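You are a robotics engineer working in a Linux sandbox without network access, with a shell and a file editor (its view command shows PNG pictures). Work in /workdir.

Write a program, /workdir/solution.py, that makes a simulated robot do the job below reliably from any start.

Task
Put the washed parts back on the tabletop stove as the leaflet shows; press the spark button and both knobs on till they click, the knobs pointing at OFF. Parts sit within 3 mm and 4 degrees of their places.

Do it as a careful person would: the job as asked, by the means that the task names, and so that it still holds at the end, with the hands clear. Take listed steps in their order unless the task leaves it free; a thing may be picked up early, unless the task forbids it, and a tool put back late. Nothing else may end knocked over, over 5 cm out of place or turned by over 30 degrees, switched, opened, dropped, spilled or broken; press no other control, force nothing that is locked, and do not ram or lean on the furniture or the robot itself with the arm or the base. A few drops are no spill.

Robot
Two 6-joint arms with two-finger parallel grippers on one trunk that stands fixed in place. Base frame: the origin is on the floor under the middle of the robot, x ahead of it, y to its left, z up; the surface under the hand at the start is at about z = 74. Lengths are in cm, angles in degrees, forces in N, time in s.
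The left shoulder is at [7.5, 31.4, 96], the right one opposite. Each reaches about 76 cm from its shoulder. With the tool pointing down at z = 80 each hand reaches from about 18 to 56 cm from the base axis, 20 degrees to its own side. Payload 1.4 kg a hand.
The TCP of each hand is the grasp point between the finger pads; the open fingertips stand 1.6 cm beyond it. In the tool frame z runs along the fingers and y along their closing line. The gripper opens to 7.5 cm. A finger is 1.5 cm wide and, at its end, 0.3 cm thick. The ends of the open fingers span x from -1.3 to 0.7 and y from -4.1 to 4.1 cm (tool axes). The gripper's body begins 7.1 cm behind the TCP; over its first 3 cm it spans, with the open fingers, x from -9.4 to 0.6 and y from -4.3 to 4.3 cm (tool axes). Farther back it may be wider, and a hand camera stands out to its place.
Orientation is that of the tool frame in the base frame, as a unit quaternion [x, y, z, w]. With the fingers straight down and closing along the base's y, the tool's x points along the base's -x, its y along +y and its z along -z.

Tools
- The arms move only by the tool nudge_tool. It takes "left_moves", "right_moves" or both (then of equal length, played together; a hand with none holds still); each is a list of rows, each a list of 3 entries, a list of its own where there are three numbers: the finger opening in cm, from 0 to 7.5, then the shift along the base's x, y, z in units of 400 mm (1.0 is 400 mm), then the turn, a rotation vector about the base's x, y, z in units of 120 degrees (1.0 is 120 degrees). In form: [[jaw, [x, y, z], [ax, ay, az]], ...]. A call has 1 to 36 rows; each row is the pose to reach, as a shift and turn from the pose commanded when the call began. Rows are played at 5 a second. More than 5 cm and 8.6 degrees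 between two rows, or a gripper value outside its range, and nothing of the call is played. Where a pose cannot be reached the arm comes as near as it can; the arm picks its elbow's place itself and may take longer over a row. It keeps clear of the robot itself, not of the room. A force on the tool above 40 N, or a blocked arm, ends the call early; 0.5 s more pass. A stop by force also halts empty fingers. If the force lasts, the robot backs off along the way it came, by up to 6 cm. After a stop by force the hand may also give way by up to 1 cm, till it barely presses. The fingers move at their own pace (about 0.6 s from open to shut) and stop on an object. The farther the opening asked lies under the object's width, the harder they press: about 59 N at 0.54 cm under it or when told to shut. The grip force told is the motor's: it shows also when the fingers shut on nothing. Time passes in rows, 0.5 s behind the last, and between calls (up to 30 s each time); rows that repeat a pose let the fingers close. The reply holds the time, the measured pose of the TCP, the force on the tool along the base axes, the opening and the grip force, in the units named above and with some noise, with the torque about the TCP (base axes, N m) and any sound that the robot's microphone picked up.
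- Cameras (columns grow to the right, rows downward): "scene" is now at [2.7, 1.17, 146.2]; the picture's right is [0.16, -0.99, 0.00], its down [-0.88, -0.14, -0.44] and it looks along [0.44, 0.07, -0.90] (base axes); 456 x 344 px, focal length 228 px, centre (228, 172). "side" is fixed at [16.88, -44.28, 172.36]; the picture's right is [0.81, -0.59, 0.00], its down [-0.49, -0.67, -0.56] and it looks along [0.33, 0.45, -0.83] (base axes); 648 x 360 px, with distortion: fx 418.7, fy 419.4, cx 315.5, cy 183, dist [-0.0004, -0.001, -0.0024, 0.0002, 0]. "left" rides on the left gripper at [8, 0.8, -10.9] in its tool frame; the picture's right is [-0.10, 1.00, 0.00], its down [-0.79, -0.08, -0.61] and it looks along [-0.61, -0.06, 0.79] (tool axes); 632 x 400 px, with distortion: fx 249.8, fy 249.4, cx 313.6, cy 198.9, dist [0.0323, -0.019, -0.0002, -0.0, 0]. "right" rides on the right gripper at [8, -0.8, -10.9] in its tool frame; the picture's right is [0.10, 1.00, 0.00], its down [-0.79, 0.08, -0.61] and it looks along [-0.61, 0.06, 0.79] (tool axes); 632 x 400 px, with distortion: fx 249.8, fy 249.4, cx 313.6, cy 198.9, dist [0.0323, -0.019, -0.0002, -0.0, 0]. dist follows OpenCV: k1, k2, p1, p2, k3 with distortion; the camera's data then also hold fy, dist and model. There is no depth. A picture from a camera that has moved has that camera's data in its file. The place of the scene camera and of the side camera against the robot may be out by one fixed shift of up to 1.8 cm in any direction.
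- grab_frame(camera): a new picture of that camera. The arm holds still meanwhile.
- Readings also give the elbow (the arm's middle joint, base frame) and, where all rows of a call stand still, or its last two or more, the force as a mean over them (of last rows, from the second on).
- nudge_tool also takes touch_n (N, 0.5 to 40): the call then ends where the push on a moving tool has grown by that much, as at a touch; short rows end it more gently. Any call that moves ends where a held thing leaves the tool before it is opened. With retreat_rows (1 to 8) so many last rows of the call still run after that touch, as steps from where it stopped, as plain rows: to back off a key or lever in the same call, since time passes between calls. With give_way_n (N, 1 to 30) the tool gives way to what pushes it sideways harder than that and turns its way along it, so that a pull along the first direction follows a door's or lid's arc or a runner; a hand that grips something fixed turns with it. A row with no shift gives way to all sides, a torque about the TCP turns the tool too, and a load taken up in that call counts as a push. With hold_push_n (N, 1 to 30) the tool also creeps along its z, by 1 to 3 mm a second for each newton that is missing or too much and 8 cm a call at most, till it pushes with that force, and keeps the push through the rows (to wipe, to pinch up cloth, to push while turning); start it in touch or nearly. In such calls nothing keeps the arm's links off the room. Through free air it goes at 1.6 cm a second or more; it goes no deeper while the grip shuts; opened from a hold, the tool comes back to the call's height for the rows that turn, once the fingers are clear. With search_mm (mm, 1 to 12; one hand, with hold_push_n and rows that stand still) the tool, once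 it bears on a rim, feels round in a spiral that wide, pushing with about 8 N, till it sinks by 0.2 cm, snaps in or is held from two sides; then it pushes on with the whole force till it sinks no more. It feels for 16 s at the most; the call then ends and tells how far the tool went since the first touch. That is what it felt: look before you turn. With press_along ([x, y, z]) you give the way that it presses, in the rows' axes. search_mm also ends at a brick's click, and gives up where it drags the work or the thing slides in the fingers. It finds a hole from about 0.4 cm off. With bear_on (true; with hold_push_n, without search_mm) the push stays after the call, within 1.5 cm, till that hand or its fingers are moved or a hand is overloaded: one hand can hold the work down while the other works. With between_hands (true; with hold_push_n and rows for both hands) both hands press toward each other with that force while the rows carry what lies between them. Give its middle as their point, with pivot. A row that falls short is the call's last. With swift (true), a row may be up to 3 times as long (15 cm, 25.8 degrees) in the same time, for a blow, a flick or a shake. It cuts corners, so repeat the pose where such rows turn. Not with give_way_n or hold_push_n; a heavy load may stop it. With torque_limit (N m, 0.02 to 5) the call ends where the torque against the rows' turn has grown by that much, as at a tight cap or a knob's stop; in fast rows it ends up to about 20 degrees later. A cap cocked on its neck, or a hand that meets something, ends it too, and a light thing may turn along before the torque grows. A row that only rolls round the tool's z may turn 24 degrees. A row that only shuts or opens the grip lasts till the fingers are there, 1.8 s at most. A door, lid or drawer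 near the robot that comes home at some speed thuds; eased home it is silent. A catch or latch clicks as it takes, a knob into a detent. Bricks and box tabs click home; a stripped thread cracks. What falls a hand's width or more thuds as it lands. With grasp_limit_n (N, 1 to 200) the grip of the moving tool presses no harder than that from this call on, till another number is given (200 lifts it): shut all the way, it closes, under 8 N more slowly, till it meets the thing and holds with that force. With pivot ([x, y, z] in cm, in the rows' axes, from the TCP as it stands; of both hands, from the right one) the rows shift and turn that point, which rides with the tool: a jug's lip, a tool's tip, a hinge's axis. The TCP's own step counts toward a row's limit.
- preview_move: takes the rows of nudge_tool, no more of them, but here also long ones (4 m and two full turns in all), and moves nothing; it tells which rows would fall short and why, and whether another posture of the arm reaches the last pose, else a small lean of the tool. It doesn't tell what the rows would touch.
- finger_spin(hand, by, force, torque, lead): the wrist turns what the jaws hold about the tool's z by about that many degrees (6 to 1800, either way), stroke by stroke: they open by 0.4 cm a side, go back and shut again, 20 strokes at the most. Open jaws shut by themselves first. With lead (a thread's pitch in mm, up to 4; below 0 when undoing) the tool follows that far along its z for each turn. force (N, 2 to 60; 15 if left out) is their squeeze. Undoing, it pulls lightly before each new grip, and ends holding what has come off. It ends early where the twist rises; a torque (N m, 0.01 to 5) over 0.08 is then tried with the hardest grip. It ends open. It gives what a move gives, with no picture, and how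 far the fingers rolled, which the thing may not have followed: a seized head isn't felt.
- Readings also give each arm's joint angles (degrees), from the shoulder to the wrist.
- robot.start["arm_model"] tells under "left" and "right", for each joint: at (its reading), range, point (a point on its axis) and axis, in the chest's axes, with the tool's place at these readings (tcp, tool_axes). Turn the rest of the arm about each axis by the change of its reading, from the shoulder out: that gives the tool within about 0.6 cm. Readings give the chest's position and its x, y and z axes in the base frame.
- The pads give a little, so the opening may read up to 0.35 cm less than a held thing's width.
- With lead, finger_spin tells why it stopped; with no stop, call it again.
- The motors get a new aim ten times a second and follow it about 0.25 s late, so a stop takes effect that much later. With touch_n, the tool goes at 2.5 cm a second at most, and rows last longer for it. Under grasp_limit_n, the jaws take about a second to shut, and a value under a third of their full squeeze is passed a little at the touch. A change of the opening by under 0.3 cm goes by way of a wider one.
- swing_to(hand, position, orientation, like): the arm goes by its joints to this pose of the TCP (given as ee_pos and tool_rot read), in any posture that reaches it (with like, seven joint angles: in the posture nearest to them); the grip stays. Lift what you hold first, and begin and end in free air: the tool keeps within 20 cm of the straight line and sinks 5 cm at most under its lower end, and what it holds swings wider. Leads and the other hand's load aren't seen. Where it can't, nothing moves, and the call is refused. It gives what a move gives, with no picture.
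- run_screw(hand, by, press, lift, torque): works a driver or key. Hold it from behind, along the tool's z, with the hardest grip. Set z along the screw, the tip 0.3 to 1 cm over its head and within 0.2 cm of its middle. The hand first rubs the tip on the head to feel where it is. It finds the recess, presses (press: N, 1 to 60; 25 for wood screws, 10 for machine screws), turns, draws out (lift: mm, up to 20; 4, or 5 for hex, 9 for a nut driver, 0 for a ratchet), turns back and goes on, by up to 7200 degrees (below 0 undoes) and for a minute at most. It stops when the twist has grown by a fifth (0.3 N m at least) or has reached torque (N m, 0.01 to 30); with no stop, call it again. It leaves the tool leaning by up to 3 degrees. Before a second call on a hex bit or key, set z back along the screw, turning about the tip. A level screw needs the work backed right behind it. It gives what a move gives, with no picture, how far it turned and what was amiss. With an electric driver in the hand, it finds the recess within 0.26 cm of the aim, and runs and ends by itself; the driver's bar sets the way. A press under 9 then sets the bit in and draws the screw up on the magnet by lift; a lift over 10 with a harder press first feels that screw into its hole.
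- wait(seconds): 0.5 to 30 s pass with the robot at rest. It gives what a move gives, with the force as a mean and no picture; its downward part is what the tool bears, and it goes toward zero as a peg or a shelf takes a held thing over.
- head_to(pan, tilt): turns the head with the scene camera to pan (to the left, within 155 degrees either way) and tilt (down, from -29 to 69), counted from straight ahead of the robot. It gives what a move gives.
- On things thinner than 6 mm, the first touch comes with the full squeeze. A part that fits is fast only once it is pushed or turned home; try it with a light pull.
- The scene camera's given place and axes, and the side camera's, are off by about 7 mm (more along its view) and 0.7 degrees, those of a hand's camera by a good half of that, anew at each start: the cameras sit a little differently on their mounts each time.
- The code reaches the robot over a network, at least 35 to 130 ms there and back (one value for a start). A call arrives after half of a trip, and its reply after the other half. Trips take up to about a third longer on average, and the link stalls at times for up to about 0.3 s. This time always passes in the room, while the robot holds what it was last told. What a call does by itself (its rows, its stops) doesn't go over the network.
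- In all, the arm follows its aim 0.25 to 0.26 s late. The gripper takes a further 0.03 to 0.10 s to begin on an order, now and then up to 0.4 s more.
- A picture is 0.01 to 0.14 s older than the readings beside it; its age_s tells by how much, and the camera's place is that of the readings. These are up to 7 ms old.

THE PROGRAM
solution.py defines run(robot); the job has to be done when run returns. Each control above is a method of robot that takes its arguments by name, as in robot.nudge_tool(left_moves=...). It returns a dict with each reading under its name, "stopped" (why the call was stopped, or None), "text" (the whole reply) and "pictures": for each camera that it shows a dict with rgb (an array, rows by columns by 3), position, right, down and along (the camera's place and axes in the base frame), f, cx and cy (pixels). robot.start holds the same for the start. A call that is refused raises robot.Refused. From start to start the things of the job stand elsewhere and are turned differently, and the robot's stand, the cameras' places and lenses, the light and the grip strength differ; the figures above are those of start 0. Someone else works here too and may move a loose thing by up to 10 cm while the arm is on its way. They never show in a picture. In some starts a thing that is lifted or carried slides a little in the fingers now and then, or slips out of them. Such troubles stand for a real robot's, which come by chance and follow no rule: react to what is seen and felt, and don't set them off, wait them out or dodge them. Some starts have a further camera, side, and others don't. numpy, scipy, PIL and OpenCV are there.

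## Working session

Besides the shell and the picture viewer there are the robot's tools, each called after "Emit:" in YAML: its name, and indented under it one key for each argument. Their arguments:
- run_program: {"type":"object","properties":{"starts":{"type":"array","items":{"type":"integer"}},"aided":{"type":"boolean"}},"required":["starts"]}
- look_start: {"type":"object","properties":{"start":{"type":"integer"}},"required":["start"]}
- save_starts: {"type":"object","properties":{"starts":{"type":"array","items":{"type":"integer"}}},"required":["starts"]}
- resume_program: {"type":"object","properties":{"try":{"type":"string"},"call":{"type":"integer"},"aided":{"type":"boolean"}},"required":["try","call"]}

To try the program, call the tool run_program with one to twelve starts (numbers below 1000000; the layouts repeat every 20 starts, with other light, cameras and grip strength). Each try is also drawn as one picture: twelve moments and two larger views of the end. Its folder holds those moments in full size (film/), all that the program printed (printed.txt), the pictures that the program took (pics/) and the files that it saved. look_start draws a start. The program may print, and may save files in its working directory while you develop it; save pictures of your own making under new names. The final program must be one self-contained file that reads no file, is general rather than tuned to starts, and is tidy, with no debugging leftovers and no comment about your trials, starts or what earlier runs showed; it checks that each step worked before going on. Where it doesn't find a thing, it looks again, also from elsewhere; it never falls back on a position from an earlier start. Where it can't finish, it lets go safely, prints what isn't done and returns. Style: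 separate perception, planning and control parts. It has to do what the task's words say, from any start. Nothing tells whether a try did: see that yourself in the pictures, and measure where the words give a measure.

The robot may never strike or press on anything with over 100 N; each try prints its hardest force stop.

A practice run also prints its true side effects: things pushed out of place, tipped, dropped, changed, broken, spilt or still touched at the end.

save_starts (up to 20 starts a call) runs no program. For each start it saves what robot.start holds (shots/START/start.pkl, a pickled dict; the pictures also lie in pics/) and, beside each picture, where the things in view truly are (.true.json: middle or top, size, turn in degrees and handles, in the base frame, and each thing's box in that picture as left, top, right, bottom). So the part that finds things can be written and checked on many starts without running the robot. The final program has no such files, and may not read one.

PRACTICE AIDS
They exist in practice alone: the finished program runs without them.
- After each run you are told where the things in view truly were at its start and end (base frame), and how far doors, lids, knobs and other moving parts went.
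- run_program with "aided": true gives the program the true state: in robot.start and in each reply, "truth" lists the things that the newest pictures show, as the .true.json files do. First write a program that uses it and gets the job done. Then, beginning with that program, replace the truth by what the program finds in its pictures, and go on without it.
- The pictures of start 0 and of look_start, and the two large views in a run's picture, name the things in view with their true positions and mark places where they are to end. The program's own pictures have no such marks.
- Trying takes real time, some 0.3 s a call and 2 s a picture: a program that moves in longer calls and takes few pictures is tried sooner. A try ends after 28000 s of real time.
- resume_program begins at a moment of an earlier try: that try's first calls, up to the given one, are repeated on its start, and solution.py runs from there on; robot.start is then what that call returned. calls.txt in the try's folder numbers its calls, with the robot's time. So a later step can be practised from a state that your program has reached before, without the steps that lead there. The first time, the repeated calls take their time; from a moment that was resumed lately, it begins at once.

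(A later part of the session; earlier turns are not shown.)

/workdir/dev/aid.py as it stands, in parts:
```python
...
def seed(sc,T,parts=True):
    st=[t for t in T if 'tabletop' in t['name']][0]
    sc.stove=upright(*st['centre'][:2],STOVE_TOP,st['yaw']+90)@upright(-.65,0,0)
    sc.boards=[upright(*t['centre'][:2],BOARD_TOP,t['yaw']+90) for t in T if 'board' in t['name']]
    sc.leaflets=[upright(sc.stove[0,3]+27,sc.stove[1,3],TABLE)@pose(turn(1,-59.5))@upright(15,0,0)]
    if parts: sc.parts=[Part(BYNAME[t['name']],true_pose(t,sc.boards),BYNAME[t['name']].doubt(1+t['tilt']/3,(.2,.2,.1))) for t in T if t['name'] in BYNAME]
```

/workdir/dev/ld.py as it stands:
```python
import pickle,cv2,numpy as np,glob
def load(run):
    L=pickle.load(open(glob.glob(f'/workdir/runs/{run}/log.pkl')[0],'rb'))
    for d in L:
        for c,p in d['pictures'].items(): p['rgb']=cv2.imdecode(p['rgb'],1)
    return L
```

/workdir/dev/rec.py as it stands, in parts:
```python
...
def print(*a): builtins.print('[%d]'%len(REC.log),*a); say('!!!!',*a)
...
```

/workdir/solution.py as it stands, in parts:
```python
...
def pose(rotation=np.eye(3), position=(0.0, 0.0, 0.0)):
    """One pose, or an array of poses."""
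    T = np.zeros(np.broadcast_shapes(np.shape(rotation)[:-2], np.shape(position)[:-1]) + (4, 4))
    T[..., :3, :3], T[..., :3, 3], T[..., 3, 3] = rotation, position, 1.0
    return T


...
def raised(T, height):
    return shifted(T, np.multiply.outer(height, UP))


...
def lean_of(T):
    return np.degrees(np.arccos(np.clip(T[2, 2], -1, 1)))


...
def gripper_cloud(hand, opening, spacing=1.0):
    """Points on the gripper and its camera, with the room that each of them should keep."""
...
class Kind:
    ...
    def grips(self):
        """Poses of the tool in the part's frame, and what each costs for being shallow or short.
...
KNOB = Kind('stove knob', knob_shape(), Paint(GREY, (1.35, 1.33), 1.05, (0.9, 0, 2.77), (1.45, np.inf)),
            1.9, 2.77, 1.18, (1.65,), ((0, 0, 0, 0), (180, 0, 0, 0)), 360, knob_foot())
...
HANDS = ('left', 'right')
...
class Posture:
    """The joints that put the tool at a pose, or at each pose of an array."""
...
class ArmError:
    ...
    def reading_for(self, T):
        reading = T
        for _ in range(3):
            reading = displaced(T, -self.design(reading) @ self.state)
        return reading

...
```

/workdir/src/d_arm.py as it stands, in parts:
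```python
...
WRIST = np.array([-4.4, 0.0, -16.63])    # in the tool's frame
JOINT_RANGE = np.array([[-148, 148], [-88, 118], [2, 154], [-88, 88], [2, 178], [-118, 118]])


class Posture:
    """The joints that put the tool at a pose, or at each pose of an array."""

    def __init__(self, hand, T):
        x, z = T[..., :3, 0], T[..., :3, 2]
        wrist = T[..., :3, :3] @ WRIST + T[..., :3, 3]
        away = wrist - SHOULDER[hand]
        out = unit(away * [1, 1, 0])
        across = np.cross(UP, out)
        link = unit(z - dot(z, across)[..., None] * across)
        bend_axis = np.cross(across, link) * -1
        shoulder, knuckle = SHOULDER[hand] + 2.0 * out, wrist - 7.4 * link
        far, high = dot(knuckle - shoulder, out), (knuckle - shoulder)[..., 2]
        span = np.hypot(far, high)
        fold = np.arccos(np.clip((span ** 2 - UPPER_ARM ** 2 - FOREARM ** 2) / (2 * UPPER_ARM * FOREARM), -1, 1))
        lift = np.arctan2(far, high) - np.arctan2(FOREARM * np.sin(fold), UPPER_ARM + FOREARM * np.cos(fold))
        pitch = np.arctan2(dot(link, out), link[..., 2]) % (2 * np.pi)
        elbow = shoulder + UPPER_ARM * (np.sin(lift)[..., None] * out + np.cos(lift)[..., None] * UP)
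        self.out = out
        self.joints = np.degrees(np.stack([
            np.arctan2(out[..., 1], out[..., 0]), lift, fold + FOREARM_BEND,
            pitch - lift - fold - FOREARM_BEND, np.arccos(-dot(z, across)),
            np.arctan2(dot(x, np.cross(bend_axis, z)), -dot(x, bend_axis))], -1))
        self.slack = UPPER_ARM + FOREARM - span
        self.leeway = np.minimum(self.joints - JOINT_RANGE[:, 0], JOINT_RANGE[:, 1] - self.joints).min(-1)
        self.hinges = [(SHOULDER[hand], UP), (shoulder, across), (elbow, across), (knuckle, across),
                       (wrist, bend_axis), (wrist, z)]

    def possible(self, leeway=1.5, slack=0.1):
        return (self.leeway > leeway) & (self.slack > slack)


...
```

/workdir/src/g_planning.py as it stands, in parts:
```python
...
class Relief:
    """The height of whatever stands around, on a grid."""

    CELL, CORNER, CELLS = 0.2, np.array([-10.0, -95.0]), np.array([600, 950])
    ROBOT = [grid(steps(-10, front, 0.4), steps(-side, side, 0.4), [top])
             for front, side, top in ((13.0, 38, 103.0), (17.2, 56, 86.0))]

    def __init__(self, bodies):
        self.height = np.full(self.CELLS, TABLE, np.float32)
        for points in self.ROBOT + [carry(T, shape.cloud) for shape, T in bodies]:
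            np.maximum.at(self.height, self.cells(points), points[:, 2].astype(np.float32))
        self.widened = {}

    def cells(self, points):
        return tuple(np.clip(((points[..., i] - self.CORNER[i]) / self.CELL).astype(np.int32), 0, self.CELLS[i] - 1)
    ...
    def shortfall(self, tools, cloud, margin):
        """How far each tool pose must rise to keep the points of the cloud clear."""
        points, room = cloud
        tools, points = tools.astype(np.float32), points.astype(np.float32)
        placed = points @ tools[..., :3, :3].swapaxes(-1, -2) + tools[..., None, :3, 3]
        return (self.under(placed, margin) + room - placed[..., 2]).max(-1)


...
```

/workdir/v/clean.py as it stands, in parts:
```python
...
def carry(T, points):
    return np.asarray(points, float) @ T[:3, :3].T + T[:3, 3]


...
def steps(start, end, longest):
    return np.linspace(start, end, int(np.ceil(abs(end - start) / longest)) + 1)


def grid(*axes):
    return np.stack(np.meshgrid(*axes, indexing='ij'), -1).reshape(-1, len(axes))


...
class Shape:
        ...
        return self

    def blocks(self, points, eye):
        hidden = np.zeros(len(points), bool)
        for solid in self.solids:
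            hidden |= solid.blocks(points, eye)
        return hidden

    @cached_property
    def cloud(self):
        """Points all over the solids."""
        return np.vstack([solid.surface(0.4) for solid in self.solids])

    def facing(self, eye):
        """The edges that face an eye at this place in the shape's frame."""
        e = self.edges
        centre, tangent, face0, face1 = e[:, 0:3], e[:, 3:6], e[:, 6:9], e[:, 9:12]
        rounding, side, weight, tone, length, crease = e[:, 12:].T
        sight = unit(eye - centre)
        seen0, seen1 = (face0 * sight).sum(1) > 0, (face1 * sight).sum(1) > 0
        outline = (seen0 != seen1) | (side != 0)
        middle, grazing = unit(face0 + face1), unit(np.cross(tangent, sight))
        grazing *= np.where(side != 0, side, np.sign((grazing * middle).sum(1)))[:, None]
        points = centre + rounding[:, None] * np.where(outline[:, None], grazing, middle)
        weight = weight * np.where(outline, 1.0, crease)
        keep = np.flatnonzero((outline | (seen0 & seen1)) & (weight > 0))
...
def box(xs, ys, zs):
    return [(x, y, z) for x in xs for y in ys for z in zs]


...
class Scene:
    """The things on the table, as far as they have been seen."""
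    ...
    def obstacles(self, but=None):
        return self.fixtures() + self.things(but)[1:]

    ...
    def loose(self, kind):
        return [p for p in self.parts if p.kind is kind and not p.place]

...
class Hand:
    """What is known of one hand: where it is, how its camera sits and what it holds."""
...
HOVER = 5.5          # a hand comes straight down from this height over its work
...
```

```bash
cd /workdir && tail -4 /tmp/p0a.txt; tail -4 /tmp/p0b.txt; cat dev/pr3.py; cat dev/aid.py; cat dev/ba.py; cat solution.py | head -60
```

```text
layout 7 13
  Ldrip pan: l0/0.0 | Rdrip pan: r4/0.7 | Llarge head: l10/0.3 | Rsmall head: r15/0.8 | Llarge flame: r5/2.3>(32,3,81) l0/0.0 | Rsmall flame: l15/0.6 | Llarge cap: l0/0.0 | Rsmall cap: r15/1.0 | Lpan support: l0/0.1 | Rpan support: r5/0.2 | Lstove knob: l5/3.3>(30,36,75) l0/0.4 | Rstove knob: r5/0.4 | spark button: r5/0.1 13.4s
layout 8 13
  Ldrip pan: l0/0.0 | Rdrip pan: r6/0.5 | Llarge head: l10/0.3 | Rsmall head: r20/1.2 | Llarge flame: r0/2.2>(32,3,81) l0/0.0 | Rsmall flame: l15/0.6 | Llarge cap: l0/0.0 | Rsmall cap: r10/0.4 | Lpan support: l0/0.1 | Rpan support: r0/0.3 | Lstove knob: l5/3.4>(30,36,75) l0/0.4 | Rstove knob: r0/0.4 | spark button: r5/0.1 12.7s
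layout 17 13
  Ldrip pan: l5/0.4 | Rdrip pan: r18/1.6 | Llarge head: l20/1.2 | Rsmall head: r48/5.6>(38,-2,81) l15/0.7 | Llarge flame: r15/2.6>(38,8,81) l5/0.1 | Rsmall flame: l15/1.0 | Llarge cap: l5/0.1 | Rsmall cap: l20/1.2 | Lpan support: l0/0.1 | Rpan support: r15/1.0 | Lstove knob: l0/0.3 | Rstove knob: l5/0.6 | spark button: r20/1.2 15.7s
layout 18 13
  Ldrip pan: l0/0.0 | Rdrip pan: r5/0.5 | Llarge head: l10/0.3 | Rsmall head: r25/2.3 | Llarge flame: r0/2.7>(32,3,81) l0/0.0 | Rsmall flame: l15/0.6 | Llarge cap: l0/0.0 | Rsmall cap: r10/0.4 | Lpan support: l0/0.1 | Rpan support: r5/0.1 | Lstove knob: l5/3.4>(30,36,75) l0/0.4 | Rstove knob: r5/2.7 | spark button: r5/0.1 14.0s
exec(open('/workdir/dev/ba.py').read())
import re
out=pickle.load(open('runs/014_start0/probe.pkl','rb')); relief=Relief([]); tab={}
for hand,z,b,yaw,tilt,way,txt in out:
    if abs(b)==70 or hand=='right': continue
    m=re.search(r'fall short: row ([0-9, ]+) \((.*)',txt); first=int(m.group(1).split(',')[0])
    ok=Posture(hand,way).possible(2.5,-9)&(relief.shortfall(way,gripper_cloud(hand,7.5),0.4)<=0)
    mine=np.flatnonzero(~ok[1:])[0]+2
    tab.setdefault((z,b,tilt),[]).append(first-mine)
for k,v in tab.items(): print(k,np.array(v))
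BYNAME={k.name:k for k in KINDS}
def true_pose(t,boards=()):
    k=BYNAME[t['name']]; c=np.array(t['centre'],float); R=turn(2,t['yaw']+90+(45 if k is SUPPORT else 0))
    if t['tilt'] and boards:
        B=min(boards,key=lambda B:np.linalg.norm(B[:3,3]-c)); l=carry(inverse(B),c)[:2]; i=np.argmax(np.abs(l)-BOARD_HALF)
        out=B[:3,i]*np.sign(l[i]); R=from_rotvec(np.radians(t['tilt'])*np.cross(UP,out))@R
        return pose(R,c-R[:,2]*k.height/2)
    return pose(R,(c[0],c[1],t['foot_top_z'][0]))
def seed(sc,T,parts=True):
    st=[t for t in T if 'tabletop' in t['name']][0]
    sc.stove=upright(*st['centre'][:2],STOVE_TOP,st['yaw']+90)@upright(-.65,0,0)
    sc.boards=[upright(*t['centre'][:2],BOARD_TOP,t['yaw']+90) for t in T if 'board' in t['name']]
    sc.leaflets=[upright(sc.stove[0,3]+27,sc.stove[1,3],TABLE)@pose(turn(1,-59.5))@upright(15,0,0)]
    if parts: sc.parts=[Part(BYNAME[t['name']],true_pose(t,sc.boards),BYNAME[t['name']].doubt(1+t['tilt']/3,(.2,.2,.1))) for t in T if t['name'] in BYNAME]
"""development only: bundle adjustment of model dimensions from edges"""
import sys,os; sys.path.insert(0,'/workdir/dev')
from ld import *; from mont import mont
import glob
for f in sorted(glob.glob('/workdir/src/*.py')):
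    exec(compile(open(f).read(),f,'exec'))
np.set_printoptions(precision=3,suppress=True,linewidth=170)
def draw(view,items,scale=2,others=(),flip=True,crop=None,gamma=.7,color=(255,0,255)):
    im=cv2.resize((255*(view.rgb[...,::-1]/255)**gamma).astype('u1'),None,fx=scale,fy=scale,interpolation=cv2.INTER_CUBIC)
    C=inverse(view.camera); pl=[(s,C@T) for s,T in items]; oth=[(s,C@T) for s,T in others]
    for i,(s,T) in enumerate(pl):
        e=view.edges_of(s,T,pl[:i]+pl[i+1:]+oth)
        for u in view.pixels(carry(T,e.points)):
            cv2.circle(im,tuple(np.round(((u+.5)*scale-.5)*8).astype(int)),6 if scale>1.5 else 3,color,-1,cv2.LINE_AA,3)
        for m in s.marks:
            u=view.pixels(carry(T,[*m[:2],0])); cv2.circle(im,tuple(np.round(((u+.5)*scale-.5)*8).astype(int)),12,(0,255,0),-1,cv2.LINE_AA,3)
    if crop is not None:
        u=view.project(crop[0]); x,y=(u*scale).astype(int); h=int(crop[1]*scale)
        im=cv2.copyMakeBorder(im,h+2000,h+2000,h+2000,h+2000,0)[y+2000:y+2000+2*h,x+2000:x+2000+2*h]
    return im[::-1,::-1].copy() if flip else im

def bundle(make,params,free,obs,iters=(3,2,2,1.5,1.5),psig=.3,verbose=True):
    """make(params,o)->Shape; obs: dicts with view, T (shape pose in base), guess, sigma"""
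    params=dict(params); p0=dict(params)
    for reach in iters:
        H=np.eye(len(free))/psig**2; g=np.array([(p0[k]-params[k]) for k in free])/psig**2; grp={};tot=[];cache={}
        for o in obs:
            key=o.get('key')
            if key not in cache: cache[key]=(make(params,o),[make({**params,k:params[k]+1e-4},o) for k in free])
            s,ds=cache[key]
            v=o['view'];T=o['T'];Tc=inverse(v.camera)@T
            oth=[(a,inverse(v.camera)@b) for a,b in o.get('others',())]
            e=v.edges_of(s,Tc,oth)
            if len(e.points)<10: continue
            px,n,ext=v.trace(e,Tc); off,cl=v.match(px,n,e.tone,reach)
            P=e.points; w=e.weight*np.minimum(ext/8,1)*cl
            dP=[]
            for d in ds:
                if len(d.edges)!=len(s.edges): dP.append(0*P);continue
                d0=d.solids; d.solids=[]; f=d.facing(inverse(Tc)[:3,3]); d.solids=d0
                full=np.full((len(d.edges),3),np.nan); full[f.index]=f.points
                x=np.nan_to_num((full[e.index]-P)/1e-4); x[np.abs(x).max(1)>30]=0; dP.append(x)
            for j,m in enumerate(s.marks):
                fm=v.find_mark(Tc,m,oth+[(s,Tc)][:0])
                if fm is None: continue
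                q=np.array([[*m[:2],0]]*2); P=np.r_[P,q]; n=np.r_[n,np.eye(2)]; off=np.r_[off,fm-v.pixels(carry(Tc,q[0]))]; w=np.r_[w,3,3]
                dP=[np.r_[x,(np.array([[*d.marks[j][:2],0]]*2)-q)/1e-4] for x,d in zip(dP,ds)]
            W=carry(T,P); px=v.project(W)
            sl=np.stack([((v.project(W+.01*a)-px)*n).sum(1)/.01 for a in np.eye(3)],1)
            J=np.c_[np.cross(W-T[:3,3],sl),sl]; G=np.stack([(x@T[:3,:3].T*sl).sum(1) for x in dP],1)
            w0=w.copy(); w=w/(1+(off/max(.6,.35*reach))**2)**2/.25
            pr=np.diag(o['sigma']**-2.); gk=o.get('group',id(o))
            if gk not in grp: grp[gk]=[pr.copy(),-pr@displacement(T,o['guess']),0]
            grp[gk][0]+=J.T@(J*w[:,None]); grp[gk][1]+=J.T@(w*off); grp[gk][2]=grp[gk][2]+J.T@(G*w[:,None])
            H+=G.T@(G*w[:,None]); g+=G.T@(w*off)
            tot.append(off[cl.size and w0>.1]); o['med']=np.median(np.abs(off[w0>.05])) if (w0>.05).any() else 9
        for A,a,B in grp.values(): Ai=np.linalg.inv(A); H-=B.T@Ai@B; g-=B.T@Ai@a
        d=np.linalg.solve(H,g)
        for k,x in zip(free,d): params[k]+=x
        for o in obs:
            b=grp.get(o.get('group',id(o)))
            if b: o['T']=displaced(o['T'],np.linalg.solve(b[0],b[1]-b[2]@d))
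        if verbose: print('reach',reach,'median',np.median(np.abs(np.concatenate(tot))).round(3))
    sd=np.sqrt(np.diag(np.linalg.inv(H)))
    print(', '.join(f'{k}={params[k]:.3f}' for k in free)); print(' sd',sd)
    return params
"""Reassemble the tabletop stove in the order of its leaflet.

Lengths are in cm, angles in degrees unless a name says otherwise. A pose is a 4 x 4 matrix.
"""
from dataclasses import dataclass
from functools import cached_property, lru_cache

import cv2
import numpy as np
from scipy.spatial import ConvexHull
from scipy.spatial.transform import Rotation

# ======================================================================================
# Geometry
# ======================================================================================

UP = np.array([0.0, 0.0, 1.0])


def pose(rotation=np.eye(3), position=(0.0, 0.0, 0.0)):
    """One pose, or an array of poses."""
    T = np.zeros(np.broadcast_shapes(np.shape(rotation)[:-2], np.shape(position)[:-1]) + (4, 4))
    T[..., :3, :3], T[..., :3, 3], T[..., 3, 3] = rotation, position, 1.0
    return T


def turn(axis, degrees):
    """Rotation matrix about x (0), y (1) or z (2)."""
    c, s = np.cos(np.radians(degrees)), np.sin(np.radians(degrees))
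    i, j = (axis + 1) % 3, (axis + 2) % 3
    R = np.eye(3)
    R[i, i], R[i, j], R[j, i], R[j, j] = c, -s, s, c
    return R


def upright(x, y, z, yaw=0.0):
    return pose(turn(2, yaw), (x, y, z))


def shifted(T, offset):
    return pose(T[..., :3, :3], T[..., :3, 3] + offset)


def raised(T, height):
    return shifted(T, np.multiply.outer(height, UP))


def inverse(T):
    return pose(T[:3, :3].T, -T[:3, :3].T @ T[:3, 3])


def carry(T, points):
    return np.asarray(points, float) @ T[:3, :3].T + T[:3, 3]


def from_rotvec(radians):
    return Rotation.from_rotvec(np.reshape(radians, (-1, 3))).as_matrix().reshape(np.shape(radians) + (3,))


def to_rotvec(R):
```

```bash
cd /workdir && tail -42 solution.py; cat > dev/k3.py <<'EOF'
exec(open('/workdir/dev/ba.py').read()); exec(open('/workdir/dev/aid.py').read())
import json
n=int(sys.argv[1]); s=pickle.load(open(f'shots/{n}/start.pkl','rb')); T=json.load(open(f'shots/{n}/pics/000_scene.true.json'))['things']
sc=Scene(); seed(sc,T); hands=[Hand(h,s,s['pictures'][h]) for h in HANDS]
for t in T: print(t['name'],t['centre'],t['yaw'],t['tilt'])
part=min(sc.loose(KNOB),key=lambda p:p.pose[1,3]); h=hands[1]
relief=Relief(sc.obstacles(part)); Relief.ROBOT=[]; r2=Relief(sc.obstacles(part))
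for g in KNOB.grips[0]:
    tool=part.pose@g; P=Posture('right',h.error.reading_for(tool)); 
    print('head %4.0f lean %3.0f'%(np.degrees(np.arctan2(-tool[0,1],tool[1,1])),180-lean_of(tool)),P.joints.round(),'slack %.1f'%P.slack,'short %.1f %.1f'%tuple(r.shortfall(tool,gripper_cloud('right',KNOB.opening),0.4) for r in (relief,r2)), 'hover',Posture('right',raised(tool,HOVER)).joints.round())
EOF
python dev/k3.py 13
```

```text
    def true_pose(self):
        return displaced(self.reading, self.design(self.reading) @ self.state)

    def uncertainty(self):
        design = self.design(self.reading)
        return design @ self.covariance @ design.T

    def reading_for(self, T):
        reading = T
        for _ in range(3):
            reading = displaced(T, -self.design(reading) @ self.state)
        return reading

    def learn(self, found, information):
        """Take in a fit of the true pose that had true_pose() and uncertainty() as its prior."""
        design, before = self.design(self.reading), self.uncertainty()
        gain = self.covariance @ design.T @ np.linalg.inv(before)
        after = np.linalg.inv(np.linalg.inv(before) + information)
        self.state = self.state + gain @ (displacement(found, self.reading) - design @ self.state)
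        self.covariance = self.covariance - gain @ (before - after) @ gain.T



import pickle
def run(robot):
    s=robot.start; out=[]
    for hand in HANDS:
        T0=pose(Rotation.from_quat(s[hand+'_tool_rot']).as_matrix(),s[hand+'_ee_pos']); side=1 if hand=='left' else -1
        for z in (76,84) if hand=='left' else (76,):
          for bearing in (-70,-35,0,35):
            for yaw in range(-90,91,45):
                for tilt in (-10,0,15,30):
                    b=bearing*side; rs=np.r_[36,np.arange(34,8,-1.0)]
                    tools=pose(pointing(b+yaw,tilt),SHOULDER[hand]*[1,1,0]+np.outer(rs,turn(2,b)[:,0])+[0,0,z])
                    way=[pose(pointing(b+yaw/2,0),tools[0][:3,3]+[0,0,10])]+list(tools)
                    rows=[[7.5,(displacement(T,T0)[3:]/40).tolist(),(np.degrees(displacement(T,T0)[:3])/120).tolist()] for T in way]
                    try: r=robot.preview_move(**{hand+'_moves':rows}); txt=r['text']
                    except robot.Refused as e: txt='REFUSED '+str(e); r={}
                    out.append((hand,z,b,yaw,tilt,np.array(way),txt))
                    if len(out)<3: print(txt,{k:v for k,v in r.items() if k!='text'})
    pickle.dump(out,open('probe.pkl','wb'))
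tabletop stove [35.7, 3.0, 78.3] -90.0 0
drip pan [46.9, 44.0, 75.3] -89.0 0
pan support [27.6, 43.6, 77.3] -89.0 0
large burner head [51.2, 29.4, 75.7] -89.0 0
large flame ring [29.1, -24.2, 75.2] -125.0 0
large burner cap [33.2, 29.0, 75.3] -89.0 0
drip pan [44.2, -39.2, 75.3] -92.0 0
pan support [27.8, -46.8, 77.3] 84.0 5
small burner head [57.6, -36.0, 75.1] 126.0 0
small flame ring [42.2, 29.2, 75.2] -89.0 0
small burner cap [21.3, -20.2, 75.3] 79.0 0
stove knob [24.5, 31.6, 76.0] -10.0 0
stove knob [21.0, -26.9, 76.0] -72.0 0
spark button [34.9, -31.4, 75.6] -92.0 0
green draining board [34.9, -33.2, 74.3] -92.0 0
teal draining board [37.5, 38.1, 74.3] -89.0 0
head   18 lean  10 [ 14.  16. 142.  32.  89.  -4.] slack 29.0 short 12.1 -1.5 hover [ 14.   5. 138.  47.  89.  -4.]
head -162 lean  10 [  6. -27. 178.  20.  92. 168.] slack 44.6 short 21.6 -1.5 hover [  6. -47. 168.  49.  92. 168.]
head   18 lean   5 [ 13.  11. 146.  28.  90.  -5.] slack 30.9 short 14.7 -1.5 hover [ 13.  -0. 142.  44.  90.  -5.]
head -162 lean   5 [  8. -21. 174.  22.  91. 170.] slack 42.6 short 21.0 -1.5 hover [  8. -39. 165.  49.  91. 170.]
head   18 lean   0 [ 13.   6. 151.  23.  90.  -5.] slack 32.8 short 15.4 -1.5 hover [ 13.  -6. 146.  40.  90.  -5.]
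head -162 lean   0 [  9. -15. 169.  26.  90. 171.] slack 40.7 short 20.2 -1.5 hover [  9. -31. 161.  50.  90. 171.]
head   18 lean   5 [ 13.   1. 156.  18.  91.  -5.] slack 34.7 short 16.2 -1.5 hover [ 13. -12. 150.  37.  90.  -5.]
head -162 lean   5 [ 10.  -9. 165.  30.  89. 172.] slack 38.7 short 18.6 -1.5 hover [ 10. -24. 157.  52.  89. 172.]
head   18 lean  10 [ 12.  -4. 160.  14.  91.  -6.] slack 36.7 short 17.1 -1.5 hover [ 12. -18. 153.  35.  91.  -6.]
head -162 lean  10 [ 11.  -4. 160.  35.  89. 173.] slack 36.6 short 17.7 -1.5 hover [ 11. -18. 153.  54.  89. 173.]
head   18 lean  15 [ 11. -10. 165.  10.  92.  -6.] slack 38.7 short 18.0 -1.5 hover [ 12. -25. 157.  32.  92.  -6.]
head -162 lean  15 [ 12.   1. 155.  39.  88. 174.] slack 34.7 short 17.0 -1.5 hover [ 12. -12. 149.  57.  88. 174.]
head   18 lean  20 [ 11. -16. 169.   7.  93.  -7.] slack 40.6 short 19.0 -1.5 hover [ 11. -32. 161.  31.  92.  -7.]
head -162 lean  20 [ 12.   6. 151.  44.  88. 175.] slack 32.7 short 4.3 -1.5 hover [ 12.  -6. 145.  60.  88. 175.]
head   18 lean  25 [ 10. -22. 174.   3.  94.  -7.] slack 42.6 short 20.1 -1.5 hover [ 10. -39. 165.  30.  93.  -7.]
head -162 lean  25 [ 13.  11. 146.  48.  88. 175.] slack 30.8 short 2.3 -1.5 hover [ 13.  -0. 141.  64.  88. 175.]
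head   18 lean  30 [  9. -29. 178.   1.  95.  -8.] slack 44.6 short 21.2 -1.5 hover [  9. -48. 168.  30.  95.  -8.]
head -162 lean  30 [ 13.  16. 142.  53.  88. 176.] slack 28.9 short 0.8 -1.5 hover [ 13.   5. 137.  67.  88. 176.]
head   18 lean  35 [  7. -38. 183.   0.  96.  -9.] slack 46.5 short 22.3 -1.5 hover [  7. -57. 172.  31.  96.  -9.]
head -162 lean  35 [ 13.  21. 137.  58.  87. 176.] slack 27.0 short -1.5 -1.5 hover [ 14.  11. 133.  71.  87. 176.]
head   18 lean  40 [  5. -51. 187.   5.  99. -10.] slack 48.2 short 23.5 -1.5 hover [  5. -69. 175.  35.  99. -10.]
head -162 lean  40 [ 14.  26. 132.  62.  87. 177.] slack 25.2 short -1.5 -1.5 hover [ 14.  16. 129.  75.  87. 177.]
head   18 lean  45 [  2. -80. 189.  27. 101. -12.] slack 49.2 short 24.8 -1.5 hover [  1. -82. 177.  41. 102. -12.]
head -162 lean  45 [ 14.  31. 128.  67.  87. 177.] slack 23.5 short -1.5 -1.5 hover [ 14.  21. 125.  78.  87. 177.]
head   18 lean  48 [  -0. -106.  189.   51.  103.  -12.] slack 49.3 short 25.4 -1.5 hover [ -1. -89. 178.  45. 104. -13.]
head -162 lean  48 [ 14.  34. 125.  70.  87. 177.] slack 22.6 short -1.5 -1.5 hover [ 14.  24. 123.  80.  87. 177.]
head   18 lean  50 [  -3. -132.  188.   75.  106.  -14.] slack 48.9 short 26.0 -1.5 hover [ -3. -97. 179.  50. 106. -14.]
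head -162 lean  50 [ 14.  36. 123.  72.  87. 177.] slack 21.8 short -1.5 -1.5 hover [ 14.  26. 122.  82.  87. 178.]
head   18 lean  52 [  -6. -151.  187.   94.  109.  -15.] slack 48.3 short 26.7 -1.5 hover [  -7. -105.  179.   56.  109.  -16.]
head -162 lean  52 [ 14.  39. 121.  74.  87. 178.] slack 20.9 short -1.5 -1.5 hover [ 14.  29. 120.  84.  87. 178.]
head   18 lean  55 [ -10. -164.  185.  107.  112.  -17.] slack 47.6 short 27.4 -1.5 hover [ -11. -114.  179.   63.  113.  -18.]
head -162 lean  55 [ 14.  41. 118.  77.  87. 178.] slack 20.1 short -1.0 -1.0 hover [ 14.  31. 118.  86.  87. 178.]
head   18 lean  60 [ -21. -179.  182.  124.  123.  -22.] slack 46.2 short 28.9 -0.1 hover [ -24. -127.  179.   76.  126.  -24.]
head -162 lean  60 [ 15.  46. 114.  81.  87. 178.] slack 18.5 short 0.5 0.5 hover [ 15.  36. 114.  90.  87. 178.]
head   18 lean  65 [ -42. -184.  181.  136.  141.  -36.] slack 45.8 short 30.3 1.3 hover [ -48. -127.  180.   85.  146.  -43.]
head -162 lean  65 [ 15.  51. 109.  86.  87. 178.] slack 16.9 short 1.9 1.9 hover [ 15.  41. 110.  93.  87. 179.]
```

```bash
cd /workdir && cat > dev/pr4.py <<'EOF'
exec(open('/workdir/dev/ba.py').read())
import re
out=pickle.load(open('runs/014_start0/probe.pkl','rb'))
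for hand,z,b,yaw,tilt,way,txt in out:
    if abs(b)==70 or hand=='right' or z!=76 or tilt>15: continue
    m=re.search(r'fall short: row ([0-9, ]+) \((.*)',txt); first=int(m.group(1).split(',')[0])
    T=way[first-2]; P=Posture(hand,T); c=carry(T,gripper_cloud(hand,7.5)[0]); i=c[:,0].argmin()
    print(b,yaw,tilt,'last ok tcp',T[:3,3].round(1),'J',P.joints.round(),'minx',c[i].round(1),m.group(2)[:38])
EOF
python dev/pr4.py; python dev/pr3.py
```

```text
-35 -90 -10 last ok tcp [27.3 15.1 76. ] J [-51.  25. 135.  23. 100.  74.] minx [16.6 10.9 81.6] row 12: the arm would meet the robot's
-35 -90 0 last ok tcp [27.3 15.1 76. ] J [-45.  22. 137.  22.  90.  80.] minx [17.3 11.8 83.2] row 12: the arm would meet the robot's
-35 -90 15 last ok tcp [25.7 16.2 76. ] J [-35.  17. 142.  21.  75.  90.] minx [16.9 14.8 85.1] row 14: the arm would meet the robot's
-35 -45 -10 last ok tcp [22.4 18.5 76. ] J [-46.  24. 136.  28.  96.  33.] minx [16.2 17.2 81.3] row 18: the arm would meet the robot's
-35 -45 0 last ok tcp [23.2 18.  76. ] J [-42.  18. 142.  20.  90.  38.] minx [16.8 17.5 83.2] row 17: the arm would meet the robot's
-35 -45 15 last ok tcp [23.2 18.  76. ] J [-35.  10. 153.   7.  79.  44.] minx [16.5 19.3 82.8] row 17: the arm would meet the robot's
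-35 0 -10 last ok tcp [19.9 20.2 76. ] J [-35.  23. 139.  28.  90.  -0.] minx [12.9 24.2 89.6] row 21: the arm would meet the robot's
-35 0 0 last ok tcp [20.7 19.7 76. ] J [-35.  16. 146.  18.  90.  -0.] minx [11.9 24.9 88. ] row 20: the arm would meet the robot's
-35 0 15 last ok tcp [27.3 15.1 76. ] J [-35.  17. 142.   5.  90.   0.] minx [16.2 21.9 84.9] row 12: the arm would meet the robot's
-35 45 -10 last ok tcp [17.5 22.  76. ] J [-20.  16. 150.  22.  85. -30.] minx [ 9.2 22.9 89.6] row 24: the arm would meet the robot's
-35 45 0 last ok tcp [19.1 20.8 76. ] J [-26.  11. 153.  16.  90. -36.] minx [ 8.6 21.4 88. ] row 22: the arm would meet the robot's
-35 45 15 last ok tcp [29.8 13.4 76. ] J [-35.  23. 133.  13. 101. -44.] minx [16.6 13.5 84.9] row 9: the arm would meet the robot's 
-35 90 -10 last ok tcp [21.6 19.1 76. ] J [-14.  16. 151.  17.  81. -69.] minx [15.  13.9 89.6] row 19: the arm would meet the robot's
-35 90 0 last ok tcp [22.4 18.5 76. ] J [-23.  12. 151.  17.  90. -78.] minx [14.6 11.5 88. ] row 18: the arm would meet the robot's
-35 90 15 last ok tcp [25.7 16.2 76. ] J [-35.  17. 142.  21. 105. -90.] minx [16.3  7.  84.9] row 14: the arm would meet the robot's
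0 -90 -10 last ok tcp [23. 30. 76.] J [-23.  13. 155.  16.  99.  67.] minx [16.6 23.2 82.1] row 21: the arm would meet the robot's
0 -90 0 last ok tcp [23. 30. 76.] J [-15.   8. 158.  15.  90.  75.] minx [16.6 24.3 83.2] row 21: the arm would meet the robot's
0 -90 15 last ok tcp [23. 30. 76.] J [  0.   5. 158.  17.  75.  90.] minx [16.6 24.6 84.9] row 21: the arm would meet the robot's
0 -45 -10 last ok tcp [21. 30. 76.] J [-14.  18. 148.  23.  95.  30.] minx [14.8 35.1 89.6] row 23: the arm would meet the robot's
0 -45 0 last ok tcp [22. 30. 76.] J [ -9.  11. 153.  16.  90.  36.] minx [14.2 36.7 88. ] row 22: the arm would meet the robot's
0 -45 15 last ok tcp [26. 30. 76.] J [  0.   8. 155.   6.  79.  44.] minx [16.3 38.6 84.9] row 18: the arm would meet the robot's
0 0 -10 last ok tcp [18. 30. 76.] J [  0.  16. 151.  23.  90.   0.] minx [10.  30.  89.6] row 26: the arm would meet the robot's
0 0 0 last ok tcp [21. 30. 76.] J [  0.  11. 153.  16.  90.   0.] minx [10.8 30.  88. ] row 23: the arm would meet the robot's
0 0 15 last ok tcp [30. 30. 76.] J [  0.  14. 147.   4.  90.   0.] minx [17.  30.  84.9] row 14: the arm would meet the robot's
0 45 -10 last ok tcp [21. 30. 76.] J [ 14.  18. 148.  23.  85. -30.] minx [13.7 26.1 89.6] row 23: the arm would meet the robot's
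0 45 0 last ok tcp [21. 30. 76.] J [ 10.   9. 156.  15.  90. -35.] minx [12.1 24.5 88. ] row 23: the arm would meet the robot's
0 45 15 last ok tcp [27. 30. 76.] J [ -0.  10. 153.   7. 101. -44.] minx [16.1 22.5 84.9] row 17: the arm would meet the robot's
0 90 -10 last ok tcp [23. 30. 76.] J [ 23.  13. 155.  16.  81. -67.] minx [16.4 38.2 83.1] row 21: the arm would meet the robot's
0 90 0 last ok tcp [23. 30. 76.] J [ 15.   8. 158.  15.  90. -75.] minx [16.4 36.9 84.4] row 21: the arm would meet the robot's
0 90 15 last ok tcp [23. 30. 76.] J [ -0.   5. 158.  17. 105. -90.] minx [16.4 34.5 85.9] row 21: the arm would meet the robot's
35 -90 -10 last ok tcp [21.6 40.9 76. ] J [ 14.  16. 151.  17.  99.  69.] minx [16.3 47.  89.6] row 19: the arm would meet the robot's
35 -90 0 last ok tcp [22.4 41.5 76. ] J [ 23.  12. 151.  17.  90.  78.] minx [15.9 49.4 88. ] row 18: the arm would meet the robot's
35 -90 15 last ok tcp [23.2 42.  76. ] J [ 35.  12. 149.  19.  75.  90.] minx [15.1 52.2 84.9] row 17: the arm would meet the robot's
35 -45 -10 last ok tcp [17.5 38.  76. ] J [ 20.  16. 150.  22.  95.  30.] minx [ 9.5 38.6 89.6] row 24: the arm would meet the robot's
35 -45 0 last ok tcp [18.3 38.6 76. ] J [ 25.   9. 156.  15.  90.  35.] minx [ 8.1 39.6 88. ] row 23: the arm would meet the robot's
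35 -45 15 last ok tcp [23.2 42.  76. ] J [ 35.  10. 153.   7.  79.  44.] minx [10.3 43.5 84.9] row 17: the arm would meet the robot's
35 0 -10 last ok tcp [19.1 39.2 76. ] J [ 35.  21. 142.  27.  90.   0.] minx [11.2 36.6 89.6] row 22: the arm would meet the robot's
35 0 0 last ok tcp [19.9 39.8 76. ] J [ 35.  14. 149.  17.  90.   0.] minx [10.2 35.9 88. ] row 21: the arm would meet the robot's
35 0 15 last ok tcp [28.1 45.5 76. ] J [ 35.  19. 140.   6.  90.  -0.] minx [16.1 40.  84.9] row 11: the arm would meet the robot's
35 45 -10 last ok tcp [22.4 41.5 76. ] J [ 46.  24. 136.  28.  84. -33.] minx [16.  43.  82.2] row 18: the arm would meet the robot's
35 45 0 last ok tcp [23.2 42.  76. ] J [ 42.  18. 142.  20.  90. -38.] minx [16.6 42.5 84.4] row 17: the arm would meet the robot's
35 45 15 last ok tcp [23.2 42.  76. ] J [ 35.  10. 153.   7. 101. -44.] minx [16.3 40.4 83.9] row 17: the arm would meet the robot's
35 90 -10 last ok tcp [24.8 43.2 76. ] J [ 52.  21. 142.  20.  80. -72.] minx [13.3 48.2 82.6] row 15: the arm would meet the robot's
35 90 0 last ok tcp [24.8 43.2 76. ] J [ 46.  17. 144.  19.  90. -79.] minx [14.1 47.1 82.5] row 15: the arm would meet the robot's
35 90 15 last ok tcp [24.8 43.2 76. ] J [ 35.  15. 145.  20. 105. -90.] minx [15.2 45.6 84.4] row 15: the arm would meet the robot's
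(76, -35, -10) [2 2 2 6 2]
(76, -35, 0) [ 1  2  6 10  4]
(76, -35, 15) [2 2 2 2 2]
(76, -35, 30) [1 5 2 2 2]
(76, 0, -10) [2 2 4 2 2]
(76, 0, 0) [3 3 6 5 3]
(76, 0, 15) [4 2 1 2 4]
(76, 0, 30) [2 5 3 3 2]
(76, 35, -10) [2 3 3 3 6]
(76, 35, 0) [ 2 11  8  2  5]
(76, 35, 15) [4 9 3 2 3]
(76, 35, 30) [ 4 12  2  5  2]
(84, -35, -10) [2 2 2 5 2]
(84, -35, 0) [2 2 3 7 2]
(84, -35, 15) [ 2  2  3 11  2]
(84, -35, 30) [ 1  3  6 11  3]
(84, 0, -10) [1 2 1 2 1]
(84, 0, 0) [2 2 1 3 2]
(84, 0, 15) [1 3 1 4 1]
(84, 0, 30) [1 7 7 7 1]
(84, 35, -10) [2 2 2 2 2]
(84, 35, 0) [2 2 5 2 2]
(84, 35, 15) [3 3 4 2 2]
(84, 35, 30) [2 6 6 3 1]
```

```bash
cd /workdir && cp -r src dev/old/src_014 && python - <<'EOF'
import re
p='src/d_arm.py'; s=open(p).read()
s=s.replace('''JOINT_RANGE = np.array([[-148, 148], [-88, 118], [2, 154], [-88, 88], [2, 178], [-118, 118]])
''','''JOINT_RANGE = np.array([[-148, 148], [-88, 118], [2, 154], [-88, 88], [2, 178], [-118, 118]])
BASE_FRONT, BASE_TOP, CHEST_FRONT = 16.4, 85.5, 10.0    # the arm keeps its hand out of these
HAND_CORNERS = np.array(box((-8.4, 0.7), (-6.4, 6.4), (-7.2,)) + box((0.7,), (-6.4, 6.4), (-5.3,))
                        + box((0.6,), (-4.0, 4.0), (1.6,)) + box((8.9,), (-2.4, 2.4), (-10.2,))
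                        + box((10.2,), (-2.4, 2.4), (-12.0,)))
''')
s=s.replace('''        self.out = out
''','''        self.T, self.out = T, out
''')
s=s.replace('''        self.leeway = np.minimum(self.joints - JOINT_RANGE[:, 0], JOINT_RANGE[:, 1] - self.joints).min(-1)
''','')
s=s.replace('''    def possible(self, leeway=1.5, slack=0.1):
''','''    @cached_property
    def leeway(self):
        """Degrees to the nearest end of a joint's range; 1 cm to the robot's body counts as 3."""
        x, _, z = np.moveaxis(self.T[..., :3, :3] @ HAND_CORNERS.T + self.T[..., :3, 3:], -2, 0)
        to_body = np.minimum(np.maximum(x - BASE_FRONT, z - BASE_TOP), x - CHEST_FRONT).min(-1)
        to_ends = np.minimum(self.joints - JOINT_RANGE[:, 0], JOINT_RANGE[:, 1] - self.joints).min(-1)
        return np.minimum(to_ends, 3 * to_body)

    def possible(self, leeway, slack):
''')
open(p,'w').write(s)
p='src/g_planning.py'; s=open(p).read()
s=s.replace('''    ROBOT = [grid(steps(-10, front, 0.4), steps(-side, side, 0.4), [top])
             for front, side, top in ((13.0, 38, 103.0), (17.2, 56, 86.0))]
''','')
s=s.replace('''self.ROBOT + [carry(T, shape.cloud) for shape, T in bodies]''','''(carry(T, shape.cloud) for shape, T in bodies)''')
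open(p,'w').write(s)
EOF
grep -n "possible(" src/*.py; cat > dev/pr3.py <<'EOF'
exec(open('/workdir/dev/ba.py').read())
import re
out=pickle.load(open('runs/014_start0/probe.pkl','rb')); tab={}
for hand,z,b,yaw,tilt,way,txt in out:
    m=re.search(r'fall short: row ([0-9, ]+) \((.*)',txt)
    if not m: continue
    first=int(m.group(1).split(',')[0]); r=[]
    for lee in (2.5,0.5):
        ok=Posture(hand,way).possible(lee,-9); ok[-1]=False
        r.append(first-(np.flatnonzero(~ok[1:])[0]+2))
    tab.setdefault((hand[0],z,b,tilt),[]).append('%d/%d'%tuple(r)+('' if 'body' in m.group(2)[:60] else '*'))
for k,v in tab.items(): print(k,' '.join(v))
EOF
python dev/pr3.py
```

```text
src/d_arm.py:51:    def possible(self, leeway, slack):
src/g_planning.py:47:    return np.where(posture.possible(2.5, 0.2), cost, np.inf)
src/g_planning.py:320:        if not len(way) or Posture(hand.name, hand.error.reading_for(way)).possible(0.5, 0.3 * caution + 0.05).all():
src/h_control.py:88:        for end in ends[Posture(hand.name, hand.error.reading_for(ends)).possible(0.5, 0.05)][:1]:
('l', 76, -70, -10) -1/-1 -1/-1 -1/-1 -1/-1 -1/-1
('l', 76, -70, 0) -1/-1 -1/-1 -1/-1 -1/-1 -1/-1
('l', 76, -70, 15) -1/-1 -1/-1 -1/-1 -1/-1 -1/-1
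('l', 76, -70, 30) -1/-2 -1/-1 -1/-1 -1/-1 -1/-1
('l', 76, -35, -10) 1/0 2/1 1/1 2/2 1/1
('l', 76, -35, 0) 0/0 1/0 7/1 9/2 3/0
('l', 76, -35, 15) 1/0 1/1 3/2 1/0 2/1
('l', 76, -35, 30) -4/-5 5/4 3/2 2/1 2/1
('l', 76, 0, -10) 2/1 1/0 1/1 1/0 2/1
('l', 76, 0, 0) 3/2 4/0 6/0 5/1 3/2
('l', 76, 0, 15) 4/3 3/2 1/0 2/1 4/3
('l', 76, 0, 30) 2/1 5/4 3/2 3/2 2/1
('l', 76, 35, -10) 1/1 2/2 2/2 2/1 4/3
('l', 76, 35, 0) 3/0 10/3 8/2 1/0 3/3
('l', 76, 35, 15) 5/4 9/8 2/1 1/1 2/1
('l', 76, 35, 30) 5/4 12/11 2/1 5/4 -4/-5
('l', 84, -70, -10) 0/0 0/0 0/0 0/0 0/0
('l', 84, -70, 0) 0/0 0/0 0/0 0/0 0/0
('l', 84, -70, 15) 0/-1 0/0 0/0 0/0 0/0
('l', 84, -70, 30) 0/-1 0/0 0/0 0/0 0/0
('l', 84, -35, -10) -2/-2 0/-1 1/0 1/1 1/0
('l', 84, -35, 0) -1/-2 0/-1 1/0 4/3 1/0
('l', 84, -35, 15) -1/-2 0/-1 1/0 7/7 -1/-1
('l', 84, -35, 30) -1/-1 3/2 6/5 8/7 0/-1
('l', 84, 0, -10) 0/-1 1/1 -2/-2 1/1 0/-1
('l', 84, 0, 0) 1/0 1/0 -1/-2 1/0 1/0
('l', 84, 0, 15) 0/-1 3/2 -2/-2 3/2 0/-1
('l', 84, 0, 30) 0/-1 7/6 7/6 7/6 0/-1
('l', 84, 35, -10) 1/0 1/1 1/0 0/-1 -2/-2
('l', 84, 35, 0) 1/0 4/3 1/0 0/-1 -1/-2
('l', 84, 35, 15) 0/0 7/7 1/0 0/-1 -1/-2
('l', 84, 35, 30) 0/-1 9/8 6/5 3/2 -1/-1
('r', 76, 70, -10) -1/-1 -1/-1 -1/-1 -1/-1 -1/-1
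('r', 76, 70, 0) -1/-1 -1/-1 -1/-1 -1/-1 -1/-1
('r', 76, 70, 15) -1/-1 -1/-1 -1/-1 -1/-1 -1/-1
('r', 76, 70, 30) -1/-1 -1/-1 -1/-1 -1/-1 -1/-2
('r', 76, 35, -10) 1/1 2/2 1/1 2/1 1/0
('r', 76, 35, 0) 3/0 9/2 7/1 1/0 0/0
('r', 76, 35, 15) 2/1 1/0 3/2 1/1 1/0
('r', 76, 35, 30) 2/1 2/1 3/2 5/4 -4/-5
('r', 76, 0, -10) 2/1 1/0 1/1 1/0 2/1
('r', 76, 0, 0) 3/2 5/1 6/0 4/0 3/2
('r', 76, 0, 15) 4/3 2/1 1/0 3/2 4/3
('r', 76, 0, 30) 2/1 3/2 3/2 5/4 2/1
('r', 76, -35, -10) 4/3 2/1 2/2 2/2 1/1
('r', 76, -35, 0) 3/3 1/0 8/2 10/3 3/0
('r', 76, -35, 15) 2/1 1/1 2/1 9/8 5/4
('r', 76, -35, 30) -4/-5 5/4 2/1 12/11 5/4
```

```bash
cd /workdir && cat > dev/pr5.py <<'EOF'
exec(open('/workdir/dev/ba.py').read())
import re
out=pickle.load(open('runs/014_start0/probe.pkl','rb')); tab={}
for hand,z,b,yaw,tilt,way,txt in out:
    m=re.search(r'fall short: row ([0-9, ]+) \((.*)',txt)
    if not m or abs(b)==70 or hand=='right': continue
    first=int(m.group(1).split(',')[0]); T=way[first-1]; P=Posture(hand,T)
    if P.possible(2.5,-9):
        c=carry(T,HAND_CORNERS); i=np.argsort(c[:,0])[:3]
        print(z,b,yaw,tilt,'tcp',T[:3,3].round(1),'J',P.joints.round(),c[i].round(1).tolist(), P.hinges[4][0].round(1))
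EOF
python dev/pr5.py
```

```text
76 -35 -90 30 tcp [24.  17.4 76. ] J [-23.  17. 144.  25.  61. 103.] [[16.7, 18.0, 86.4], [20.6, 19.4, 74.3], [20.6, 23.7, 80.2]] [26.6 21.1 92.6]
76 35 90 30 tcp [24.  42.6 76. ] J [  23.   17.  144.   25.  119. -103.] [[16.7, 42.0, 86.4], [20.6, 40.6, 74.3], [20.6, 36.3, 80.2]] [26.6 38.9 92.6]
84 -35 -90 -10 tcp [22.4 18.5 84. ] J [-55.  -1. 142.  42.  99.  70.] [[11.7, 14.4, 89.6], [16.8, 21.7, 91.2], [17.0, 22.0, 89.3]] [18.2 12.6 99.6]
84 -35 -90 0 tcp [21.6 19.1 84. ] J [-48.  -7. 145.  42.  90.  77.] [[11.5, 15.9, 91.2], [16.7, 23.3, 91.2], [16.7, 23.3, 89.3]] [ 19.   15.5 100.6]
84 -35 -90 15 tcp [20.7 19.7 84. ] J [-35. -12. 147.  45.  75.  90.] [[11.9, 18.2, 93.1], [16.7, 25.0, 88.9], [17.0, 25.4, 90.8]] [ 20.8  19.7 101.2]
84 -35 -90 30 tcp [20.7 19.7 84. ] J [-21.  -7. 145.  50.  61. 106.] [[13.4, 20.3, 94.4], [17.3, 21.7, 82.3], [17.4, 26.0, 88.2]] [ 23.3  23.4 100.6]
84 -35 90 15 tcp [20.7 19.7 84. ] J [-35. -12. 147.  45. 105. -90.] [[11.3, 10.4, 93.0], [12.3, 11.8, 91.5], [14.0, 21.3, 90.8]] [ 20.7  19.6 101.2]
84 0 0 -10 tcp [20. 30. 84.] J [  0.   1. 140.  48.  90.   0.] [[12.0, 27.6, 97.6], [12.0, 32.4, 97.6], [13.0, 27.6, 95.6]] [27.2 30.  99.6]
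84 0 0 0 tcp [22. 30. 84.] J [  0.  -5. 143.  42.  90.   0.] [[11.8, 27.6, 96.0], [11.8, 32.4, 96.0], [13.1, 27.6, 94.2]] [ 26.4  30.  100.6]
84 0 0 15 tcp [25. 30. 84.] J [  0. -14. 150.  30.  90.   0.] [[12.0, 27.6, 93.0], [12.0, 32.4, 93.0], [13.8, 27.6, 91.5]] [ 24.9  30.  101.2]
84 35 90 -10 tcp [22.4 41.5 84. ] J [ 55.  -1. 142.  42.  81. -70.] [[11.7, 45.6, 89.6], [16.8, 38.3, 91.2], [17.0, 38.0, 89.3]] [18.2 47.4 99.6]
84 35 90 0 tcp [21.6 40.9 84. ] J [ 48.  -7. 145.  42.  90. -77.] [[11.5, 44.1, 91.2], [16.7, 36.7, 91.2], [16.7, 36.7, 89.3]] [ 19.   44.5 100.6]
84 35 90 15 tcp [20.7 40.3 84. ] J [ 35. -12. 147.  45. 105. -90.] [[11.9, 41.8, 93.1], [16.7, 35.0, 88.9], [17.0, 34.6, 90.8]] [ 20.8  40.3 101.2]
84 35 90 30 tcp [20.7 40.3 84. ] J [  21.   -7.  145.   50.  119. -106.] [[13.4, 39.7, 94.4], [17.3, 38.3, 82.3], [17.4, 34.0, 88.2]] [ 23.3  36.6 100.6]
```

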